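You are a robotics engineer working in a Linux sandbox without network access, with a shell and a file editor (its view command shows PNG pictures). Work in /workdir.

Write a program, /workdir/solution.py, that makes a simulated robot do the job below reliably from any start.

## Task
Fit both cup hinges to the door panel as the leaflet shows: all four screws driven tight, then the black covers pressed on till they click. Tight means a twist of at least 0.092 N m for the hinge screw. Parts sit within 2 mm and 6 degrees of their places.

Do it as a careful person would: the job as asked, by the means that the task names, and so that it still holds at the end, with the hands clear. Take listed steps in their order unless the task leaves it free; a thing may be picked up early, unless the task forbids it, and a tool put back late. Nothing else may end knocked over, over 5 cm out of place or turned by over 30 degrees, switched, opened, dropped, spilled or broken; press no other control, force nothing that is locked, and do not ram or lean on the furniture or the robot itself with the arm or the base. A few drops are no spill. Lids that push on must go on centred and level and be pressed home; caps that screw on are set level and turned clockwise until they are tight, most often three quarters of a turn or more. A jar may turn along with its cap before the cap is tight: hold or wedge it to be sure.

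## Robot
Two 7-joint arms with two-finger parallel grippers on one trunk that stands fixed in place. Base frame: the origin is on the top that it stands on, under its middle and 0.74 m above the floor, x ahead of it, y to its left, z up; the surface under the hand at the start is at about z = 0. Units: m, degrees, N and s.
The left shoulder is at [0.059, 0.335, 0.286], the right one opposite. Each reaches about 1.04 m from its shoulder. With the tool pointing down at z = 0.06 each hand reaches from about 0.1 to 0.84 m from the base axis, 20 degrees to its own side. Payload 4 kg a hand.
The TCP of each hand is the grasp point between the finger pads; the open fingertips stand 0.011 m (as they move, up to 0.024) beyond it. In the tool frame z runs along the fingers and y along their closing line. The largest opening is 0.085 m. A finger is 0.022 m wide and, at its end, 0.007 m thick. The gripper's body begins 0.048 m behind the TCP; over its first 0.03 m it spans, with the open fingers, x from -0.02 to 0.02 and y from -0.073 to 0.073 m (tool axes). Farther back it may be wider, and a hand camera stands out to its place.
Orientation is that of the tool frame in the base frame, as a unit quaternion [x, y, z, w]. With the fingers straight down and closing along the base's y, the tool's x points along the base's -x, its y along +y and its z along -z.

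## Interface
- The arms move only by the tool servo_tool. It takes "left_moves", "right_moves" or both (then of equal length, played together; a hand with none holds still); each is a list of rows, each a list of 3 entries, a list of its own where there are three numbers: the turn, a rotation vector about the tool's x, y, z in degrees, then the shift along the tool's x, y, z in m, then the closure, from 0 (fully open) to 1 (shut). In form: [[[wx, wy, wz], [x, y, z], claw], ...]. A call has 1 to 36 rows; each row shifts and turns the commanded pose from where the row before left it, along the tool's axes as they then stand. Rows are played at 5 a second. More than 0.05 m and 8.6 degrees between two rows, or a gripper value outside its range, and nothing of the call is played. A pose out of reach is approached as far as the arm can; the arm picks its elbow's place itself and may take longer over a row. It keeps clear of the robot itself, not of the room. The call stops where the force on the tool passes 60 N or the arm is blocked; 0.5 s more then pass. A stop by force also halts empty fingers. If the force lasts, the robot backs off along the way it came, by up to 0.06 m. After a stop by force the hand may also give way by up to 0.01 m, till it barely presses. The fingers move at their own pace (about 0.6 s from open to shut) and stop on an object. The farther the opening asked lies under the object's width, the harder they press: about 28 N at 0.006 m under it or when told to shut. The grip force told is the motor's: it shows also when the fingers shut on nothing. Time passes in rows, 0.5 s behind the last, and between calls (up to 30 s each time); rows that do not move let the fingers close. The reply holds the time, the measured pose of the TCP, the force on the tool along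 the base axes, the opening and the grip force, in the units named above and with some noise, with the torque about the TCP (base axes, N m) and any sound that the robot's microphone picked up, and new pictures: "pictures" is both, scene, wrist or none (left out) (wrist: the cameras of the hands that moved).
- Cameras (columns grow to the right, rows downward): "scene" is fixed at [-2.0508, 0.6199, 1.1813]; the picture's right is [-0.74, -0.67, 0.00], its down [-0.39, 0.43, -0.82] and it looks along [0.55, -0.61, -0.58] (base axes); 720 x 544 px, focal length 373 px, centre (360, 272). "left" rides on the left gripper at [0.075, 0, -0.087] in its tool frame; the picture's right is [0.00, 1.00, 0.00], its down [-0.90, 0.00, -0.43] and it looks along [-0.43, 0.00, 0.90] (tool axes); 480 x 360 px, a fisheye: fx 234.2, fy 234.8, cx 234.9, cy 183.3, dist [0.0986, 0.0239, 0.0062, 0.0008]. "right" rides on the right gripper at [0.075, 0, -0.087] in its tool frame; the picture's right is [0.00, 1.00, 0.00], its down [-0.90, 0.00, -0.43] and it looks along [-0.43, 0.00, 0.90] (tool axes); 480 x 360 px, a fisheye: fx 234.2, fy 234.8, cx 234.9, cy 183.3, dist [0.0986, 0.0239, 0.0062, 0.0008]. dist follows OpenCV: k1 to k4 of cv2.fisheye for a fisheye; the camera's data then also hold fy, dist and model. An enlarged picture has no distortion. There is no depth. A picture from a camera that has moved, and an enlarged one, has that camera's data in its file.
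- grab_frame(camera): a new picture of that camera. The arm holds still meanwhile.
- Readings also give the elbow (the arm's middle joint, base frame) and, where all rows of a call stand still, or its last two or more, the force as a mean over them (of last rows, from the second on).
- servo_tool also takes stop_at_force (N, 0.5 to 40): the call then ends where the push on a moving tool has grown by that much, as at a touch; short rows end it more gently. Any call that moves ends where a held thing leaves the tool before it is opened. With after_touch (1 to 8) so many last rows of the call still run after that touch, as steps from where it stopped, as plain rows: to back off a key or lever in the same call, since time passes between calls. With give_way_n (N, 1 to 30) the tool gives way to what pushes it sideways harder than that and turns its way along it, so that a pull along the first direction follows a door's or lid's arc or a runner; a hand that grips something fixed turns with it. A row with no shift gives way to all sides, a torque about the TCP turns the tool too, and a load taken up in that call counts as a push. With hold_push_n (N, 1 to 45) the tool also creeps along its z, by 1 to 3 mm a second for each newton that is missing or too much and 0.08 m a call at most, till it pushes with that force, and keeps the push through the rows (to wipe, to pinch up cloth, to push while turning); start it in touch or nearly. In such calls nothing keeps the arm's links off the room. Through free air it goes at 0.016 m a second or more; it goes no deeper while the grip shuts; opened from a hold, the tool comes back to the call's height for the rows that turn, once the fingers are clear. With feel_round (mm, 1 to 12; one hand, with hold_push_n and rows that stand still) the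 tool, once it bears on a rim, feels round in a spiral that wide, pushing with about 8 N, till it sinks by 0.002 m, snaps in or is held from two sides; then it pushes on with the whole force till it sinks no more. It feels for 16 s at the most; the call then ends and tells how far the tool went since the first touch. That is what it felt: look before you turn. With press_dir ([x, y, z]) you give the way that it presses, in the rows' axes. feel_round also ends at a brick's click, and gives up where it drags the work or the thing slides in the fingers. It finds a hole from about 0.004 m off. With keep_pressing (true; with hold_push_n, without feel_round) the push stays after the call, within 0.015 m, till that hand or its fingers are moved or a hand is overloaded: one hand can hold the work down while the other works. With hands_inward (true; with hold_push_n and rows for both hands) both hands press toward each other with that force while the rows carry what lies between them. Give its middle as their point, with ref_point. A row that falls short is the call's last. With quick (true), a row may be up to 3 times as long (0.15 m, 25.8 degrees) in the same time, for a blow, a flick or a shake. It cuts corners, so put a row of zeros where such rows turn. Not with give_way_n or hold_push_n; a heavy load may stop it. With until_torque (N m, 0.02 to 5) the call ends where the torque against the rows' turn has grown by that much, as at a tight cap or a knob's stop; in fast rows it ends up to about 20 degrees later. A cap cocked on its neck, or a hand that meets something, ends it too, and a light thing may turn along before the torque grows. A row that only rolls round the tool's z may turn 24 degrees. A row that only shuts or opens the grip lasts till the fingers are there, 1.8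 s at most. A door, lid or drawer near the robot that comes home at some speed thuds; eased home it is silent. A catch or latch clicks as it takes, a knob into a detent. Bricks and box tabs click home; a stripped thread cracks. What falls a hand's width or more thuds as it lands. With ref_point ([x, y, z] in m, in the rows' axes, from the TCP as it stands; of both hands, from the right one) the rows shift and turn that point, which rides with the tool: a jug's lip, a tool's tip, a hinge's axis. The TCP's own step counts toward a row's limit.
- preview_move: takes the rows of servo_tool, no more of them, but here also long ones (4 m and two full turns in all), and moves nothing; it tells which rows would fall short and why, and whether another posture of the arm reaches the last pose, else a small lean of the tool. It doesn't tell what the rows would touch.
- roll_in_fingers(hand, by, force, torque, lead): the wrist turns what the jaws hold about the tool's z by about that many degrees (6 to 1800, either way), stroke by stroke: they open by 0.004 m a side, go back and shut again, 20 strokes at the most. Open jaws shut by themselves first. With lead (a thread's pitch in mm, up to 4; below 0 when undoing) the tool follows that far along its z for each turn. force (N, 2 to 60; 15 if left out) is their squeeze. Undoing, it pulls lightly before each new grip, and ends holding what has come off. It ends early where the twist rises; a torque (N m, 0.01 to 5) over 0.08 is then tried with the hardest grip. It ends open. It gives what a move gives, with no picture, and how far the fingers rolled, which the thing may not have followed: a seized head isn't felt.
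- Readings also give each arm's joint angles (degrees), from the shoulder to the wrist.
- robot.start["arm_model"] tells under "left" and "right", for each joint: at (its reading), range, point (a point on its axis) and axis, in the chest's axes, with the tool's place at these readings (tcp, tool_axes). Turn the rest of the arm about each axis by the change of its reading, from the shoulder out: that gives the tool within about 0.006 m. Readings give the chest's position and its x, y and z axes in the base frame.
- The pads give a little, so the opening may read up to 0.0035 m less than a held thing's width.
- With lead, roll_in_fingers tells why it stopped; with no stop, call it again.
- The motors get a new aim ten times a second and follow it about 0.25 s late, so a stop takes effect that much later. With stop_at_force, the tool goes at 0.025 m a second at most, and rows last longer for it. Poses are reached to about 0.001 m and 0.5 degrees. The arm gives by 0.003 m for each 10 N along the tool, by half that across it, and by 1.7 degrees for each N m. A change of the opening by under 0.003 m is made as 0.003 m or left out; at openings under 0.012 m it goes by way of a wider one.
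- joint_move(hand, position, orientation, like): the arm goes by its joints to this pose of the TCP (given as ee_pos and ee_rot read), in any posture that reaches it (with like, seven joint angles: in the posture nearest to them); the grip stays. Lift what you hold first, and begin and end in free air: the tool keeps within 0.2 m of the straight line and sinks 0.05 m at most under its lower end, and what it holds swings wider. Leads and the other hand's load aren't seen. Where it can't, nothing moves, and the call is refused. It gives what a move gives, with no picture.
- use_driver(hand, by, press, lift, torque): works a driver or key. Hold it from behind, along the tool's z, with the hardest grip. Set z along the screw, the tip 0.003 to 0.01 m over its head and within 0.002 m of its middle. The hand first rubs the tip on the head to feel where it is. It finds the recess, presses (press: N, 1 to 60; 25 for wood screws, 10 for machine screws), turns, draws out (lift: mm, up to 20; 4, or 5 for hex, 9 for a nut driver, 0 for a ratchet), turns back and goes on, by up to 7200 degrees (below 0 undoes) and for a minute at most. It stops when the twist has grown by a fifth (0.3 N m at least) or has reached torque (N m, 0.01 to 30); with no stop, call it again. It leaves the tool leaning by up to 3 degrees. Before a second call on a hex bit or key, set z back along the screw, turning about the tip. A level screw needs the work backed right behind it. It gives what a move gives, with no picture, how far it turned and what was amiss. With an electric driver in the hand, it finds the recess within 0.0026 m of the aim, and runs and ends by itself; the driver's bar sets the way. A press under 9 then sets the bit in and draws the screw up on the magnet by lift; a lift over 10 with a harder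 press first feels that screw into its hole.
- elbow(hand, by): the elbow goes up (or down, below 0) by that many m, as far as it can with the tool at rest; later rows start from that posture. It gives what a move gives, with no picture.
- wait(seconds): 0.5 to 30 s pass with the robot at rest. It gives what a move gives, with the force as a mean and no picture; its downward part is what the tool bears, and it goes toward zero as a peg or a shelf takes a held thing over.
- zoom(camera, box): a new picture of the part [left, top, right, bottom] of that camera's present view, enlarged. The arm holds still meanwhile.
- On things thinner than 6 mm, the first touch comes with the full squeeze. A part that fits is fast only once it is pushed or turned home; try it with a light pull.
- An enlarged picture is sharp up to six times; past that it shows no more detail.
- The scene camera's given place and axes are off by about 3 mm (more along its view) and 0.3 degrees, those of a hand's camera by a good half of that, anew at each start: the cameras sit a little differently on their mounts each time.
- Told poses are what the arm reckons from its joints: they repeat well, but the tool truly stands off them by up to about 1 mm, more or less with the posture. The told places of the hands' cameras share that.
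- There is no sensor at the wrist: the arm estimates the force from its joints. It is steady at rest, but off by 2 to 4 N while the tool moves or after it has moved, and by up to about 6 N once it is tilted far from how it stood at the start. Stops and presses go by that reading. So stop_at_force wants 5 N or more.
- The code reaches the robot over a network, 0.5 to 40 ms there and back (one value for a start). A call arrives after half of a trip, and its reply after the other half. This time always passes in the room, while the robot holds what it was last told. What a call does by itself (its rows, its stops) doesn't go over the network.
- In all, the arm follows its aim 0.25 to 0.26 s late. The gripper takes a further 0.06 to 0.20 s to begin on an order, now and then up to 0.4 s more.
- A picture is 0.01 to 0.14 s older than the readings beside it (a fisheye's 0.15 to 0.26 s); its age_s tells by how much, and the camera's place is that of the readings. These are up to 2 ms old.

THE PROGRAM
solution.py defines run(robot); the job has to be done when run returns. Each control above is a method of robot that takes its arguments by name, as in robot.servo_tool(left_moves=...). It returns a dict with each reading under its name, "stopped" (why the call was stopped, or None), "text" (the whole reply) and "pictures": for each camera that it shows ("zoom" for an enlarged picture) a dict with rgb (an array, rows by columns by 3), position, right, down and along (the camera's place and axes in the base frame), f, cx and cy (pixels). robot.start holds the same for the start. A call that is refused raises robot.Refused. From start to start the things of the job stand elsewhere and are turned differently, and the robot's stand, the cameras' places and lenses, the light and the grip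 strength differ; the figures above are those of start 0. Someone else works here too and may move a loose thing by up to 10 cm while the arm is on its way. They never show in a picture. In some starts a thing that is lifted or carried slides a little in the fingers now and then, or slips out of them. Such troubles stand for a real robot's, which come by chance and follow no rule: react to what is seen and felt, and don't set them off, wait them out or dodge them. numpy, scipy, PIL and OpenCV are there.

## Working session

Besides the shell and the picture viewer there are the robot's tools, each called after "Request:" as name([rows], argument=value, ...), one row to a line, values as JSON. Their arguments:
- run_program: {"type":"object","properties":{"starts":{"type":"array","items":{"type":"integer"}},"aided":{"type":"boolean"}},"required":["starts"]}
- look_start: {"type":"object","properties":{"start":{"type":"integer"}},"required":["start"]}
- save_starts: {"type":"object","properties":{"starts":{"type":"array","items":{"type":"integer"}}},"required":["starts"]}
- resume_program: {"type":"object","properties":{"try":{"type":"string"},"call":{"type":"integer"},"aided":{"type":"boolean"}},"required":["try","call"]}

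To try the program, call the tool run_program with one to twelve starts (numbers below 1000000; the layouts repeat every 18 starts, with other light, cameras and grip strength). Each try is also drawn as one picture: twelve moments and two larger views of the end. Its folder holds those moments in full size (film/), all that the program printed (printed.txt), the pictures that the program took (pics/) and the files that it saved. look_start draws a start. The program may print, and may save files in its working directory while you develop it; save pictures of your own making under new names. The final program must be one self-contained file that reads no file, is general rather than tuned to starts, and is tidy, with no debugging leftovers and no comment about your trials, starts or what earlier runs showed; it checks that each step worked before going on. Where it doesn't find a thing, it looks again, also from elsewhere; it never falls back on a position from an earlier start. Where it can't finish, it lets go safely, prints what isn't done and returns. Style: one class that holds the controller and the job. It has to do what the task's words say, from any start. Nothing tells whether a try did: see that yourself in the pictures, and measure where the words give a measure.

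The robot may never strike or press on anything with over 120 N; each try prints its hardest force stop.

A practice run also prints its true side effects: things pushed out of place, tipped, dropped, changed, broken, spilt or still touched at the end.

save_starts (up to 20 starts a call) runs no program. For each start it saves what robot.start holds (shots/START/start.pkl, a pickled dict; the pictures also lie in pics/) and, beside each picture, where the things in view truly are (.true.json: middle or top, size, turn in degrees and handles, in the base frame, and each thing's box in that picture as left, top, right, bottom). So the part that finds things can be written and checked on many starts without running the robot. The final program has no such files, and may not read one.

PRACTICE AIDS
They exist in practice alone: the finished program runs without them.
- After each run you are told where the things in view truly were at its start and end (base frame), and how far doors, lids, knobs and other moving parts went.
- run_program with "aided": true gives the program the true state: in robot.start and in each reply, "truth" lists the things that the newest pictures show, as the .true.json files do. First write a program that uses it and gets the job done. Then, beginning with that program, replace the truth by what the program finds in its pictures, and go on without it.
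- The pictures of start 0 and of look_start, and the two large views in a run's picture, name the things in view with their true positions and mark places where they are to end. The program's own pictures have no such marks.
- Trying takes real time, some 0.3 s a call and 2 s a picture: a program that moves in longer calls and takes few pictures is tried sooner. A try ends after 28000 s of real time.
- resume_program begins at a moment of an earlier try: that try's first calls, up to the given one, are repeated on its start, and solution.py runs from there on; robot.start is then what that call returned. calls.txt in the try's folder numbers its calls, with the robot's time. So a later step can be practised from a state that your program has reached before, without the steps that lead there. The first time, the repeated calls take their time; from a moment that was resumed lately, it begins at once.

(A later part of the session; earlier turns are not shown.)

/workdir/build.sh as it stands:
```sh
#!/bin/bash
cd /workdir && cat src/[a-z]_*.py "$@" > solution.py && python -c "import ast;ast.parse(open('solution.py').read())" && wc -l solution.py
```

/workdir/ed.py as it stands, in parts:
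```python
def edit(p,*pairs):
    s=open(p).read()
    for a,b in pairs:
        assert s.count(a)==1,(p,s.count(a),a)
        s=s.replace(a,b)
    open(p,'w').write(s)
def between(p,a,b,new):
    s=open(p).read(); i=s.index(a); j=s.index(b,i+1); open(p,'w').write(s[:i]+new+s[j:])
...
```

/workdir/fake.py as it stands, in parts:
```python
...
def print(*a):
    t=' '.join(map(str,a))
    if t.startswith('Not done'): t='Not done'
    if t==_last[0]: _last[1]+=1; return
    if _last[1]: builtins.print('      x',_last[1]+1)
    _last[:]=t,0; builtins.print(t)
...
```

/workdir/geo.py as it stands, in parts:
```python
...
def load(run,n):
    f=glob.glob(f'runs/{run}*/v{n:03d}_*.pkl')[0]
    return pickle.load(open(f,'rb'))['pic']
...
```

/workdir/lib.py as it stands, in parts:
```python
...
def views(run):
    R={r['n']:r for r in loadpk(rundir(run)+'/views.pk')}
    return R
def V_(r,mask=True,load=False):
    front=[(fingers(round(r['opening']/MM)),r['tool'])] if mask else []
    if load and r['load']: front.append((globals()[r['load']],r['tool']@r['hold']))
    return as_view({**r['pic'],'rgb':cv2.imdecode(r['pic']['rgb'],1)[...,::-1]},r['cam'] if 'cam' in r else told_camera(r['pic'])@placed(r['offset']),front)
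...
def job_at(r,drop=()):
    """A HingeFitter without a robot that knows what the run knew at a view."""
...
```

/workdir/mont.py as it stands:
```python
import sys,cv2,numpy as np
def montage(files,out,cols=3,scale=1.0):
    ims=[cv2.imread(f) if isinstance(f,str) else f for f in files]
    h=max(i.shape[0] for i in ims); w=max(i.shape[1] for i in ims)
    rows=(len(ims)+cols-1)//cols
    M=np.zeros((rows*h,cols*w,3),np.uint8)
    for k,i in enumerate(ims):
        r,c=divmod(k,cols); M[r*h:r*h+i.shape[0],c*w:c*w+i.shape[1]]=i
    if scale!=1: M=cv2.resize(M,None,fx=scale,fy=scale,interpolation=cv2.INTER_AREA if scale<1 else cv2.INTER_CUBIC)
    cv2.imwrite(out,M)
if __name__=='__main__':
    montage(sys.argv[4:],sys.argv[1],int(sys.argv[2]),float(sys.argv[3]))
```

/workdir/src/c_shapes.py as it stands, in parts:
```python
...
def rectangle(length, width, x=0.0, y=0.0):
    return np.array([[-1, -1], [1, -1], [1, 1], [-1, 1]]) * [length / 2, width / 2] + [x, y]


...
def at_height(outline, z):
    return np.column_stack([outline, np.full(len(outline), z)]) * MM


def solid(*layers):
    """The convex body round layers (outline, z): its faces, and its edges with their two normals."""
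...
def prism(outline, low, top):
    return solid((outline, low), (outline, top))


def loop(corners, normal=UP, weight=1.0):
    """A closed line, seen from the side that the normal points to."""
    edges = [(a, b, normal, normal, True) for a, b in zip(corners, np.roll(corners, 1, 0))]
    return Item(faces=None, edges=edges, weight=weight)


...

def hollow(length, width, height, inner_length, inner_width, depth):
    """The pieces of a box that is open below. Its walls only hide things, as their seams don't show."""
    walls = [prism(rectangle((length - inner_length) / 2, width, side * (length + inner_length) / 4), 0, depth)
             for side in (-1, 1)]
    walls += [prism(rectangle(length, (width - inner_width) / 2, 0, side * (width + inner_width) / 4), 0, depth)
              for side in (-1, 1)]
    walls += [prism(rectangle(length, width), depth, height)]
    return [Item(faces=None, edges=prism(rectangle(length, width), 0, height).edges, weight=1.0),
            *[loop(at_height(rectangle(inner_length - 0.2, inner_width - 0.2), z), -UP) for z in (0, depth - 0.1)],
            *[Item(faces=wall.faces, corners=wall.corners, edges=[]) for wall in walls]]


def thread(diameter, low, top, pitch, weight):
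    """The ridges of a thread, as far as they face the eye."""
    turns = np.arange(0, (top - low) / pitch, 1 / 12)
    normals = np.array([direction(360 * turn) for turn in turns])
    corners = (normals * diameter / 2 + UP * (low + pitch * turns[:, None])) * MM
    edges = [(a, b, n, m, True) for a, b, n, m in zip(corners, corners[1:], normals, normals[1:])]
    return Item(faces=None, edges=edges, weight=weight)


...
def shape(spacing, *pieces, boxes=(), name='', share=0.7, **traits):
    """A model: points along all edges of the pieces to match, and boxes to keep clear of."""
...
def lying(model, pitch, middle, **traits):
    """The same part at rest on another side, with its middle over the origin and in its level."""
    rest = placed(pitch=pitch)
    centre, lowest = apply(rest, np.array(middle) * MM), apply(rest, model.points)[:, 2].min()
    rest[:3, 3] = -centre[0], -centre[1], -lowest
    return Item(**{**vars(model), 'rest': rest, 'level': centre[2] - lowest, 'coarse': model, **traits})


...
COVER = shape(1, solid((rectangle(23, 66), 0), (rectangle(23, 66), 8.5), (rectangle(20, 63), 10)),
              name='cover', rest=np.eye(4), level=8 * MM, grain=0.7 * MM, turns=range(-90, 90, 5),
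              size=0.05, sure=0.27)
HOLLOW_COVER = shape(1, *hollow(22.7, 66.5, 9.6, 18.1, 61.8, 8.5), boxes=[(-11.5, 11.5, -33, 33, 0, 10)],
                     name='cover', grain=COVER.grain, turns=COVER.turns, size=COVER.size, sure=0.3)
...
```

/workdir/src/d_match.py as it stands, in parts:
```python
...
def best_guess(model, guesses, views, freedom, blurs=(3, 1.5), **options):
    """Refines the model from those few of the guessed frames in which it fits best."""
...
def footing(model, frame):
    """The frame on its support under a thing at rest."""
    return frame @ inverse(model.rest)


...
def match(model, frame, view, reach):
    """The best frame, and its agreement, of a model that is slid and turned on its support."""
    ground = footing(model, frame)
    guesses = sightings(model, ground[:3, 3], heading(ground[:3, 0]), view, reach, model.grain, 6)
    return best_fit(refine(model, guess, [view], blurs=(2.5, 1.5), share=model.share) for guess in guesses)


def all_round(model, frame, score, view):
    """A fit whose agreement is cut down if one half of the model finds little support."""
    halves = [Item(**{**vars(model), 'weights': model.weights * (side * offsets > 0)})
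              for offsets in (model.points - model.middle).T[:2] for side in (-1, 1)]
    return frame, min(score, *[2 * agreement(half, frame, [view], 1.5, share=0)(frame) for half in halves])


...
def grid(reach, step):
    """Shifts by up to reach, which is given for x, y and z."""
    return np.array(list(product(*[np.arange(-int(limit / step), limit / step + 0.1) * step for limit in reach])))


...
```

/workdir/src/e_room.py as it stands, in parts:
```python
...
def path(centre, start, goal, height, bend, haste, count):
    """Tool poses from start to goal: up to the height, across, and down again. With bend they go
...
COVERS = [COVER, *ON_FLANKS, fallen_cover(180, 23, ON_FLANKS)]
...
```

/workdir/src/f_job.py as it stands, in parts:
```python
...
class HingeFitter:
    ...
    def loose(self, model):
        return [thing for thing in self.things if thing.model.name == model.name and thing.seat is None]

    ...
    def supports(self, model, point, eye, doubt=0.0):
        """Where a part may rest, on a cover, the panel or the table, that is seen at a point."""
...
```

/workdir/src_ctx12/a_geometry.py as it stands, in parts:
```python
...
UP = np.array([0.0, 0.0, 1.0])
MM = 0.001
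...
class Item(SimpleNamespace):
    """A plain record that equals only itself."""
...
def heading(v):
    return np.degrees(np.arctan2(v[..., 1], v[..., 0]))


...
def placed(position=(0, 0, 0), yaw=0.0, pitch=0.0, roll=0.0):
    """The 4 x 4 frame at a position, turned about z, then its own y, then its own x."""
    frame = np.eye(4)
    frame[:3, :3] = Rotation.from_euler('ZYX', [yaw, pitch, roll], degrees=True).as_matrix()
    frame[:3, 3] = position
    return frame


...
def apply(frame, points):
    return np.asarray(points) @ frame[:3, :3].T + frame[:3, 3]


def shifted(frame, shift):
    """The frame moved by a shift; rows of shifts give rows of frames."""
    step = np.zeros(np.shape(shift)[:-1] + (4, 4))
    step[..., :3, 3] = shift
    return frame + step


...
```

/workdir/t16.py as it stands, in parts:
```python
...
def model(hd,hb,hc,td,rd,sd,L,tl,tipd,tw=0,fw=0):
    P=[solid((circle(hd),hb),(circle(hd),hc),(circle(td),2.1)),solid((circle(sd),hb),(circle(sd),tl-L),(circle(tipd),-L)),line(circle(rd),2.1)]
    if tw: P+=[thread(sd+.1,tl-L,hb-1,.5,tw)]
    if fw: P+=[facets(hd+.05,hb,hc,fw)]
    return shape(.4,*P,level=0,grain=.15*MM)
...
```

View /workdir/pics/m1.png

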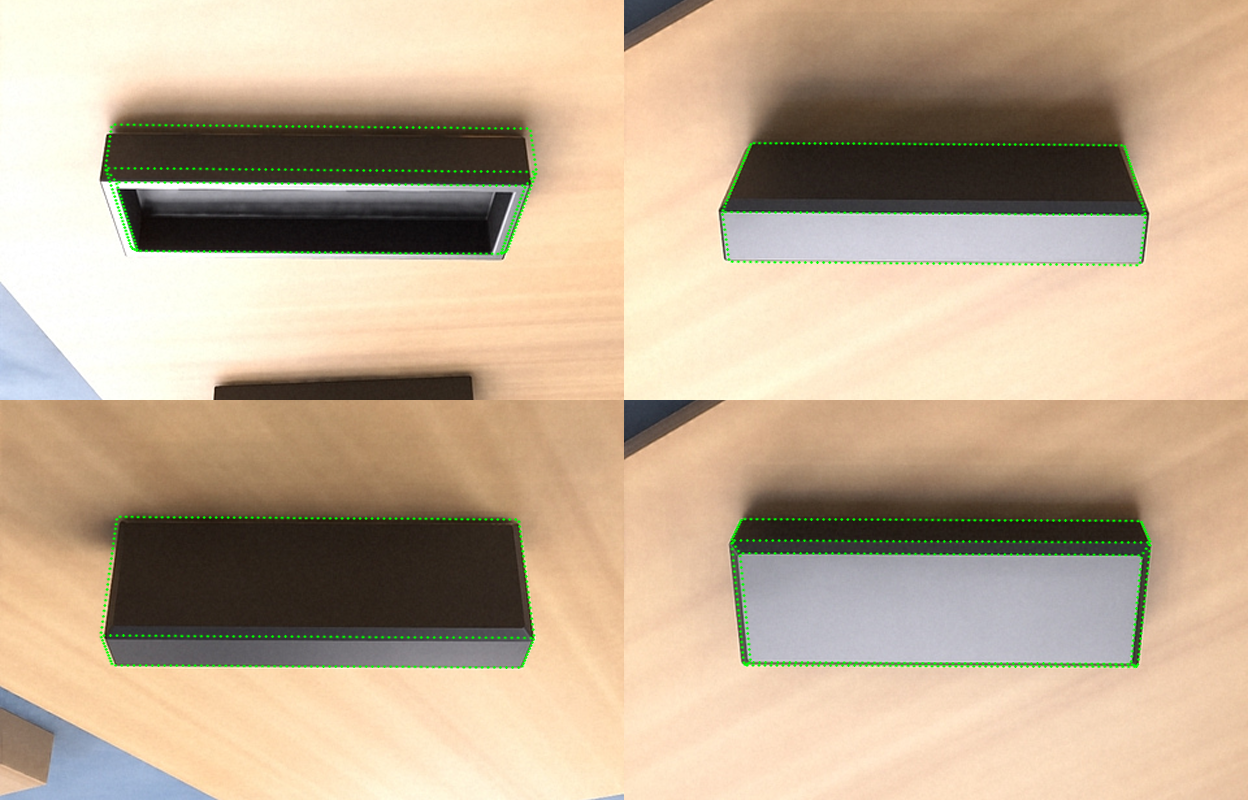

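```bash
cd /workdir && cat > t52.py <<'EOF'
from lib import *
import warnings; warnings.simplefilter('ignore')
def H_(W=22.7,L=66.5,h=8.5,top=10,c=1.5,w=18.1,l=61.8,depth=8.5):
    P=hollow(W,L,h+0.01,w,l,min(depth,h))
    P[0]=Item(faces=None,edges=solid((rectangle(W,L),0),(rectangle(W,L),h),(rectangle(W-2*c,L-2*c),top)).edges,weight=1.0)
    return shape(1,*P,boxes=[(-11.5,11.5,-33,33,0,10)],name='cover',grain=COVER.grain,turns=COVER.turns,size=COVER.size,sure=0.3)
D=[]
for run,ns in (('047',(11,15,16,17,19,26,27,31,32,33,34,35)),('048',(12,13,14))):
    R=views(run)
    for n in ns:
        t=[t for t in R[n]['truth'] if 'cover' in t['name']][1]
        D.append((V_(R[n]),t))
def ev(H):
    out=[]
    for v,t in D:
        fl=t['tilt']==90; m=lying(H,-90 if fl else 180,(0,0,5)); z=0.018 if fl or t['centre'][2]<0.025 else 0.0238
        out.append(max(best_guess(m,shifted(placed([*t['centre'][:2],z],t['yaw']+y)@m.rest,grid((2*MM,2*MM,0),0.5*MM)),[v],'xyZ',(1.5,))[1] for y in (90,-90)[:1+fl]))
    return np.array(out)
if __name__=='__main__':
    o=ev(HOLLOW_COVER); print('now',o[:-2].mean().round(3),o.round(2))
    for k in ({},dict(W=23,L=66.2),dict(h=9),dict(h=9,c=1.2,top=10.2),dict(W=23,L=66.5,h=8.8,top=10.3)):
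        o=ev(H_(**k)); print(k,o[:-2].mean().round(3),o.round(2))
EOF
python t52.py
```

```text
now 0.558 [0.59 0.54 0.59 0.57 0.59 0.68 0.67 0.56 0.55 0.54 0.49 0.44 0.45 0.42 0.5 ]
{} 0.514 [0.52 0.49 0.59 0.48 0.48 0.7  0.67 0.54 0.45 0.43 0.39 0.45 0.49 0.67 0.56]
{'W': 23, 'L': 66.2} 0.496 [0.49 0.44 0.54 0.46 0.51 0.7  0.67 0.51 0.47 0.42 0.37 0.42 0.46 0.67 0.55]
{'h': 9} 0.562 [0.56 0.55 0.59 0.57 0.59 0.72 0.7  0.59 0.54 0.5  0.45 0.45 0.5  0.56 0.59]
{'h': 9, 'c': 1.2, 'top': 10.2} 0.559 [0.56 0.56 0.58 0.56 0.61 0.71 0.69 0.59 0.54 0.5  0.46 0.45 0.45 0.57 0.42]
{'W': 23, 'L': 66.5, 'h': 8.8, 'top': 10.3} 0.51 [0.53 0.5  0.51 0.51 0.57 0.66 0.61 0.51 0.5  0.46 0.43 0.43 0.42 0.69 0.52]
```

```bash
cd /workdir && cat > t53.py <<'EOF'
from t52 import *
P=dict(W=22.7,L=66.5,h=9,top=10.2,c=1.5,w=18.1,l=61.8,depth=8.5); wt=np.array([1]*12+[3,3,3])/21
best=ev(H_(**P))@wt
for it in range(3):
    for k in P:
        for d in (-0.3,0.3) if it<1 else (-0.15,0.15):
            while True:
                Q={**P,k:round(P[k]+d,2)}; s=ev(H_(**Q))@wt
                if s<=best+1e-3: break
                P,best=Q,s
    print(P,best.round(3),flush=True)
print(ev(H_(**P)).round(2))
EOF
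python t53.py
```

```text
{'W': 22.7, 'L': 66.2, 'h': 9, 'top': 10.5, 'c': 1.5, 'w': 18.1, 'l': 61.5, 'depth': 8.8} 0.583
{'W': 22.55, 'L': 66.2, 'h': 9, 'top': 10.5, 'c': 1.5, 'w': 18.25, 'l': 61.5, 'depth': 8.8} 0.591
{'W': 22.55, 'L': 66.2, 'h': 9, 'top': 10.5, 'c': 1.5, 'w': 18.25, 'l': 61.5, 'depth': 8.8} 0.591
[0.57 0.54 0.62 0.58 0.65 0.7  0.69 0.6  0.57 0.52 0.48 0.45 0.5  0.78 0.52]
```

```bash
cd /workdir && python - <<'EOF'
from ed import *
between('src/c_shapes.py',"def hollow(","def thread(",
'''def hollow(length, width, depth, wall, chamfer):
    """The pieces of a lid that is open below. Its walls only hide things, as their seams don't show."""
    outer, inner = rectangle(length, width), rectangle(length - 2 * wall - 0.2, width - 2 * wall - 0.2)
    roof = (outer, depth), (rectangle(length - 2 * chamfer, width - 2 * chamfer), depth + chamfer)
    walls = [prism(outline, 0, depth) for side in (-1, 1) for outline in
             (rectangle(wall, width, side * (length - wall) / 2), rectangle(length, wall, 0, side * (width - wall) / 2))]
    return [Item(faces=None, edges=solid((outer, 0), *roof).edges, weight=1.0),
            *[loop(at_height(inner, z), -UP) for z in (0, depth - 0.1)],
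            *[Item(faces=body.faces, corners=body.corners, edges=[]) for body in (*walls, solid(*roof))]]


''')
edit('src/c_shapes.py',("hollow(22.7, 66.5, 9.6, 18.1, 61.8, 8.5)","hollow(22.6, 66.2, 9, 2.2, 1.5)"),
('''    walls = [prism(outline, 0, depth) for side in (-1, 1) for outline in
             (rectangle(wall, width, side * (length - wall) / 2), rectangle(length, wall, 0, side * (width - wall) / 2))]
''','''    walls = [prism(rectangle(wall, width, side * (length - wall) / 2), 0, depth) for side in (-1, 1)]
    walls += [prism(rectangle(length, wall, 0, side * (width - wall) / 2), 0, depth) for side in (-1, 1)]
'''))
EOF
cat > t54.py <<'EOF'
from lib import *
import warnings; warnings.simplefilter('ignore')
from multiprocessing import Pool
S=pickle.load(open('coverviews.pk','rb'))
def scores(v,foot,g): return np.array([[all_round(s,*match(s,placed(foot+UP*z,g)@s.rest,v,0.017),v)[1] for z in (0,.006)] for s in COVERS])
def pos(a):
    run,n=a; r=views(run)[n]; v=V_(r); j=job_at(r); th=j.loose(COVER)[0]; foot=j.supports(th.model,apply(th.frame,th.model.middle),v.frame[:3,3])[0]
    t=[t for t in r['truth'] if 'cover' in t['name']][1]
    return run,n,t['tilt'],t['centre'][2],scores(v,foot,heading(footing(th.model,th.frame)[:3,0])).round(2).tolist()
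def neg(k):
    run,r,f=S[k]; v=V_(r); j=job_at(r); foot=j.supports(COVER,apply(f['guess'],COVER.middle),v.frame[:3,3])[0]
    return run[5:],r['n'],round(f['score'],2),scores(v,foot,heading(f['guess'][:3,0])).round(2)
if __name__=='__main__':
  with Pool(2) as p:
    for o in p.map(pos,[('047',n) for n in (11,15,16,17,18,19,26,27,31,32,33,34,35,36)]+[('048',n) for n in (11,12,13,14,16)]): print(*o)
    O=p.map(neg,range(len(S))); pickle.dump(O,open('t54.pk','wb'))
    key=lambda o:o[3][1:].max()/max(o[3][0].max(),0.27)
    print(np.percentile([key(o) for o in O],[50,90,99]))
    for o in sorted(O,key=key)[::-1][:7]: print(*o[:3],o[3].tolist())
EOF
time python t54.py
```

```text
047 11 180 0.023 [[0.41, 0.3], [0.24, 0.32], [0.38, 0.4], [0.57, 0.42]]
047 15 180 0.029 [[0.45, 0.38], [0.17, 0.3], [0.3, 0.3], [0.31, 0.54]]
047 16 180 0.029 [[0.32, 0.36], [0.29, 0.28], [0.26, 0.21], [0.38, 0.59]]
047 17 180 0.029 [[0.32, 0.38], [0.27, 0.29], [0.3, 0.16], [0.35, 0.57]]
047 18 180 0.029 [[0.01, 0.26], [0.1, 0.13], [0.16, 0.18], [0.31, 0.21]]
047 19 180 0.029 [[0.45, 0.4], [0.22, 0.2], [0.33, 0.36], [0.38, 0.63]]
047 26 180 0.023 [[0.58, 0.35], [0.1, 0.02], [0.27, 0.19], [0.68, 0.44]]
047 27 180 0.023 [[0.55, 0.32], [0.06, 0.05], [0.27, 0.29], [0.68, 0.34]]
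047 31 180 0.029 [[0.36, 0.4], [0.28, 0.31], [0.34, 0.3], [0.39, 0.58]]
047 32 180 0.029 [[0.39, 0.43], [0.25, 0.18], [0.14, 0.06], [0.31, 0.54]]
047 33 180 0.029 [[0.29, 0.37], [0.24, 0.19], [0.27, 0.37], [0.33, 0.5]]
047 34 179 0.029 [[0.27, 0.41], [0.22, 0.24], [0.21, 0.22], [0.33, 0.49]]
047 35 174 0.029 [[0.41, 0.43], [0.15, 0.25], [0.18, 0.15], [0.45, 0.41]]
047 36 174 0.029 [[0.05, 0.12], [0.15, 0.24], [0.22, 0.15], [0.16, 0.29]]
048 11 180 0.023 [[0.41, 0.31], [0.24, 0.3], [0.04, 0.39], [0.56, 0.43]]
048 12 180 0.023 [[0.46, 0.32], [0.22, 0.06], [0.23, 0.06], [0.44, 0.33]]
048 13 90 0.029 [[0.29, 0.21], [0.44, 0.32], [0.78, 0.46], [0.25, 0.22]]
048 14 90 0.029 [[0.23, -0.01], [0.1, 0.24], [0.32, 0.38], [0.27, 0.21]]
048 16 0 0.023 [[0.67, 0.31], [0.29, 0.26], [0.26, 0.23], [0.48, 0.16]]
[0.6552 0.77   0.8542]
tart85 120 0.58 [[0.28, 0.31], [0.18, -0.01], [0.24, 0.25], [0.27, 0.3]]
tart108 132 0.32 [[0.11, 0.11], [0.24, 0.2], [0.18, 0.22], [0.01, 0.01]]
tart151 136 0.64 [[0.55, 0.26], [0.27, 0.23], [0.26, 0.32], [0.47, 0.15]]
tart110 112 0.58 [[0.54, 0.16], [0.31, 0.01], [0.17, 0.22], [0.46, 0.16]]
tart108 134 0.19 [[0.11, 0.1], [0.14, 0.2], [0.22, 0.23], [0.06, 0.07]]
tart76 116 0.5 [[0.54, 0.24], [0.28, 0.01], [0.17, 0.21], [0.46, 0.16]]
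tart110 117 0.73 [[0.58, 0.27], [0.26, 0.24], [0.28, 0.26], [0.49, 0.22]]
real	4m0.145s
user	7m36.828s
sys	0m4.783s
```

```bash
cd /workdir && awk 'length>120' src/*.py; ./build.sh dev/log.py dev/resume.py; sed -i '1i import warnings; warnings.filterwarnings("ignore", "Gimbal")' solution.py; for s in 165 166; do echo == $s; cat runs/045_start$s/printed.txt; done; grep -n "grab_frame" runs/045_start165/calls.txt | cut -c1-60 | tr '\n' ';'; echo; grep -n "grab_frame" runs/045_start166/calls.txt | cut -c1-60| tr '\n' ';'
```

```text
2020 solution.py
== 165
Trying to set the right screw of the left hinge: the panel is not where it was seen.
Trying to set the right screw of the left hinge: the screw slipped out of the fingers.
Trying to press the cover on the left hinge: the cover slipped out of the fingers.
Trying to press the cover on the left hinge: the cover did not go in.
== 166
Trying to set the left screw of the right hinge: the screw did not go in.
Trying to set the left screw of the right hinge: the panel is not where it was seen.
Trying to tighten the left screw of the right hinge: the screw is no longer in its hole.
15:15 26.0 s grab_frame;18:18 28.8 s grab_frame;21:21 31.1 s grab_frame;29:29 34.9 s grab_frame;37:37 38.7 s grab_frame;46:46 44.2 s grab_frame;59:59 60.8 s grab_frame;329:329 536.1 s grab_frame;353:353 565.8 s grab_frame;682:682 1129.8 s grab_frame;
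15:15 26.7 s grab_frame;19:19 31.6 s grab_frame;22:22 35.0 s grab_frame;30:30 38.9 s grab_frame;40:40 45.4 s grab_frame;49:49 50.6 s grab_frame;57:57 53.4 s grab_frame;263:263 389.3 s grab_frame;429:429 644.2 s grab_frame;
```

Request:
resume_program(try="045_start161", call=661, aided=true)

```text
start 161: the program ran to its end; ended at 1313 s after 107 calls; force stops 0; side effects: none; picture: runs/049_start161/film.png
truly, at the start (base frame, m): laminated door panel middle [0.355, 0.065, 0.009], turned -90.0 degrees; cup hinge middle [0.344, -0.209, 0.038], turned -94.0 degrees; cup hinge middle [0.409, -0.146, 0.038], turned 61.0 degrees; hinge screw middle [0.142, 0.149, 0.003], turned -104.0 degrees; hinge screw middle [0.218, -0.085, 0.003], turned -170.0 degrees; hinge screw middle [0.232, 0.191, 0.003], turned -26.0 degrees; hinge screw middle [0.171, -0.096, 0.003], turned 145.0 degrees; hinge cover middle [0.289, -0.15, 0.005], turned -1.0 degrees; hinge cover middle [0.096, -0.109, 0.005], turned -109.0 degrees; electric cross screwdriver middle [0.43, 0.282, 0.159], turned 0.0 degrees; way bar (green end pushed in: it drives in; red: o middle [0.43, 0.277, 0.108], slid to 0.005 (shut -0.005, open 0.005); door hinges leaflet middle [0.606, 0.122, 0.133], turned -91.0 degrees; electric cross screwdriver shaft middle [0.43, 0.283, 0.055], turned to -0.0 degrees (shut 0.0, open 360.0); tool block middle [0.43, 0.283, 0.035], turned 0.0 degrees; plywood drawer bottom middle [0.472, -0.37, 0.084], turned -90.0 degrees; short divider middle [0.367, -0.37, 0.032], turned -90.0 degrees
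truly, at the end (base frame, m): laminated door panel middle [0.354, 0.064, 0.009], turned -90.0 degrees; cup hinge middle [0.432, 0.149, 0.044], turned -89.0 degrees; cup hinge middle [0.432, -0.021, 0.044], turned -91.0 degrees; hinge screw middle [0.422, 0.127, 0.015], turned 161.0 degrees; hinge screw middle [0.422, 0.172, 0.015], turned -172.0 degrees; hinge cover middle [0.422, -0.021, 0.023], turned -91.0 degrees; hinge cover middle [0.423, 0.149, 0.023], turned -89.0 degrees; oak drawer front middle [0.239, -0.615, 0.031], turned -90.0 degrees; left drawer side middle [0.381, -0.78, 0.031], turned -92.0 degrees; short divider middle [0.295, -0.37, 0.032], turned -90.0 degrees; short divider middle [0.331, -0.37, 0.032], turned -90.0 degrees; short divider middle [0.367, -0.37, 0.032], turned -90.0 degrees; plywood drawer bottom middle [0.472, -0.37, 0.084], turned -90.0 degrees; electric cross screwdriver middle [0.43, 0.281, 0.159], turned 0.0 degrees; long divider middle [0.403, -0.37, 0.032], turned -90.0 degrees; cross screwdriver middle [0.35, 0.363, 0.015], turned 0.0 degrees
truly, parts that move: way bar (green end pushed in: it drives in; red: o slides from -5 (shut) to 5 (open) mm: 5 at the start, 5 to 5 on the way, 5 at the end; electric cross screwdriver shaft turns from 0 (shut) to 360 (open) degrees: -0 at the start, -7777.9 to -0 on the way, -7777.9 at the end
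sim 1312.9 real 171 calls [105, 17]
```

```bash
cd /workdir; sed -n 312,332p runs/045_start165/calls.txt | cut -c1-140; echo; sed -n 236,266p runs/045_start166/calls.txt | cut -c1-110; ls runs/045_start165/pics | grep png | awk -F_ '$1>300 && $1<345' | tr '\n' ' '; ls runs/045_start166/pics | grep png| awk -F_ '($1>225 && $1<300) || ($1>405 && $1<432)' | tr '\n' ' '
```

```text
312 516.4 s servo_tool
313 516.4 s zoom
314 518.7 s servo_tool
315 520.4 s servo_tool
316 521.5 s servo_tool
317 523.0 s servo_tool
318 524.8 s servo_tool
319 525.1 s preview_move
320 526.3 s servo_tool
321 529.8 s servo_tool
322 530.9 s servo_tool
323 530.9 s zoom
324 531.1 s zoom
325 531.1 s zoom
326 531.7 s preview_move
327 532.8 s servo_tool
328 536.1 s servo_tool
329 536.1 s grab_frame
330 536.6 s preview_move
331 539.9 s servo_tool
332 541.2 s servo_tool

236 348.5 s servo_tool
237 349.6 s servo_tool
238 350.7 s servo_tool
239 351.8 s servo_tool
240 352.9 s servo_tool
241 354.1 s servo_tool
242 355.2 s servo_tool
243 356.3 s servo_tool
244 357.4 s servo_tool
245 358.5 s servo_tool
246 359.6 s servo_tool
247 360.7 s servo_tool
248 362.8 s servo_tool
249 363.9 s wait
250 365.4 s servo_tool
251 367.3 s servo_tool
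252 368.8 s servo_tool
253 368.8 s zoom
254 368.8 s zoom
255 370.3 s preview_move
256 372.4 s servo_tool
257 379.7 s servo_tool
258 381.2 s elbow
259 382.7 s joint_move
260 382.7 s preview_move
261 387.6 s servo_tool
262 389.3 s servo_tool
263 389.3 s grab_frame
264 390.5 s preview_move
265 395.4 s servo_tool
266 395.5 s preview_move
309_zoom.png 310_zoom.png 311_zoom.png 316_zoom.png 323_zoom.png 344_zoom.png 229_zoom.png 237_zoom.png 249_zoom.png 250_zoom.png 251_zoom.png 264_zoom.png 265_zoom.png 266_zoom.png 286_zoom.png 287_zoom.png 297_left.png 406_zoom.png 417_zoom.png 418_zoom.png 419_zoom.png 420_zoom.png 421_zoom.png 
```

```bash
cd /workdir && python - <<'EOF'
import glob,cv2,numpy as np,os
ims=[]
for s,k in ((165,7),(166,7)):
    P=sorted(glob.glob(f'runs/045_start{s}/pics/*.png'),key=lambda p:int(os.path.basename(p).split('_')[0]))
    idx=[i for i,p in enumerate(P) if 'zoom' not in p and int(os.path.basename(p).split('_')[0])>0]
    i=idx[k]; print([os.path.basename(p) for p in P[i-5:i+1]])
    for p in P[i-5:i+1]:
        im=cv2.resize(cv2.imread(p),(400,400)); cv2.putText(im,p[-26:],(3,14),0,0.5,(0,255,255),1); ims.append(im)
cv2.imwrite('pics/m1.png',np.vstack([np.hstack(ims[k:k+3]) for k in range(0,12,3)]))
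EOF
```

```text
['344_zoom.png', '350_zoom.png', '360_zoom.png', '361_zoom.png', '362_zoom.png', '367_right.png']
['264_zoom.png', '265_zoom.png', '266_zoom.png', '286_zoom.png', '287_zoom.png', '297_left.png']
```

View /workdir/pics/m1.png

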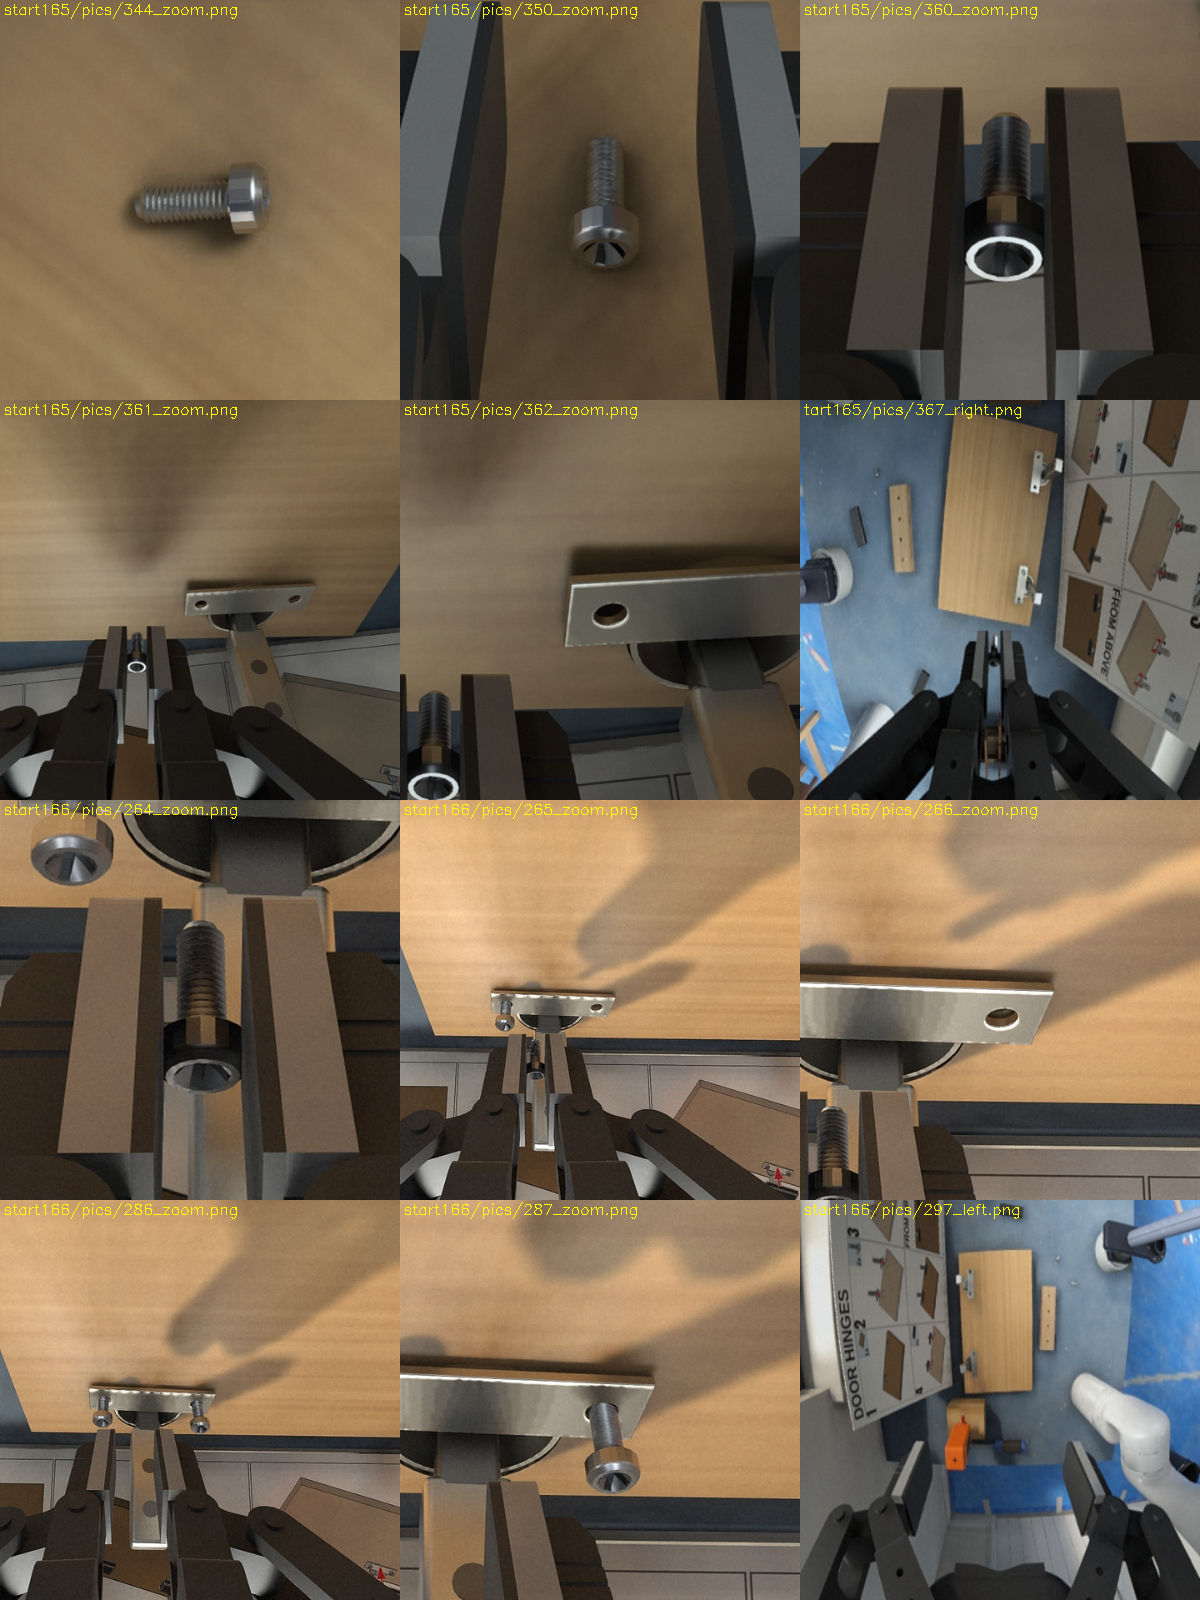

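```bash
cd /workdir && cp -r src src_ctx13 && cat fk.sh && time ./fk.sh 2>&1 | tail -22 | cut -c1-200
```

```text
#!/bin/bash
cd /workdir; ./build.sh dev/log.py >/dev/null
timeout 570 python fake.py 0 1 2 3 4 5 6 7 8 > /tmp/f1.txt 2>&1 & timeout 570 python fake.py 9 10 11 12 13 14 15 16 17 > /tmp/f2.txt 2>&1; wait; cat /tmp/f1.txt /tmp/f2.txt | cut -c1-160
   joint_move left [ 65. -15. 107.  92.  14.  83. -14.] [0.27 0.63 0.35]
   hl hl sl* sl* sr sl* sl sr sr dl cl cl sim 660 cpu 52
layout 10
  shove True [ 287. -191.] [ 263. -195.] left
   hr hr cl* sr* sl* sl sr sl sl* sr dl cl cl sim 720 cpu 64
layout 11
   hl hl sl* sl* sl* sl sl sr sr dl cl cl sim 605 cpu 47
layout 12
   hr hr sr sr* sl* sr* sl sr sr dl cl cl sim 637 cpu 50
layout 13
   hl hl sl* sr* sr* sr sr sr sr dl cr* cr cl* cl sim 668 cpu 61
layout 14
   joint_move left [ 62. -16. 104.  93.  15.  84. -14.] [0.26 0.63 0.35]
  take screw False [210. 147.] r pose [-102.    0.] -> [30.  0.] cost 6.6 RELAY 22s
   hl hr sl sl sl sr dl cl cl sim 563 cpu 31
layout 15
   hl hl sr* sl* sl sl* sr sr sr dl cr* cr cr* cr sim 682 cpu 53
layout 16
  take cover 0 [ 70. 100.] r pose [-3. 40.] -> [-30.  40.] cost 6.6 RELAY 41s
   hl hl sl sr* sr* sr sr sr dl cl cr sim 656 cpu 42
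layout 17
   hr hr sr* sl sr* sr sr sr dl cl cl sim 588 cpu 33
real	7m29.893s
user	14m33.187s
sys	0m5.329s
```

```bash
cd /workdir && cat /tmp/f1.txt /tmp/f2.txt | grep -E "Trying|Not done|Error|Traceback" | head; cat /tmp/f1.txt /tmp/f2.txt | grep -c " sim "; ./build.sh dev/log.py; head -3 dev/log.py
```

```text
Trying to set the right screw of the right hinge: no way to take the screw was found.
18
1994 solution.py


# ======== development harness (not part of the final program)
```

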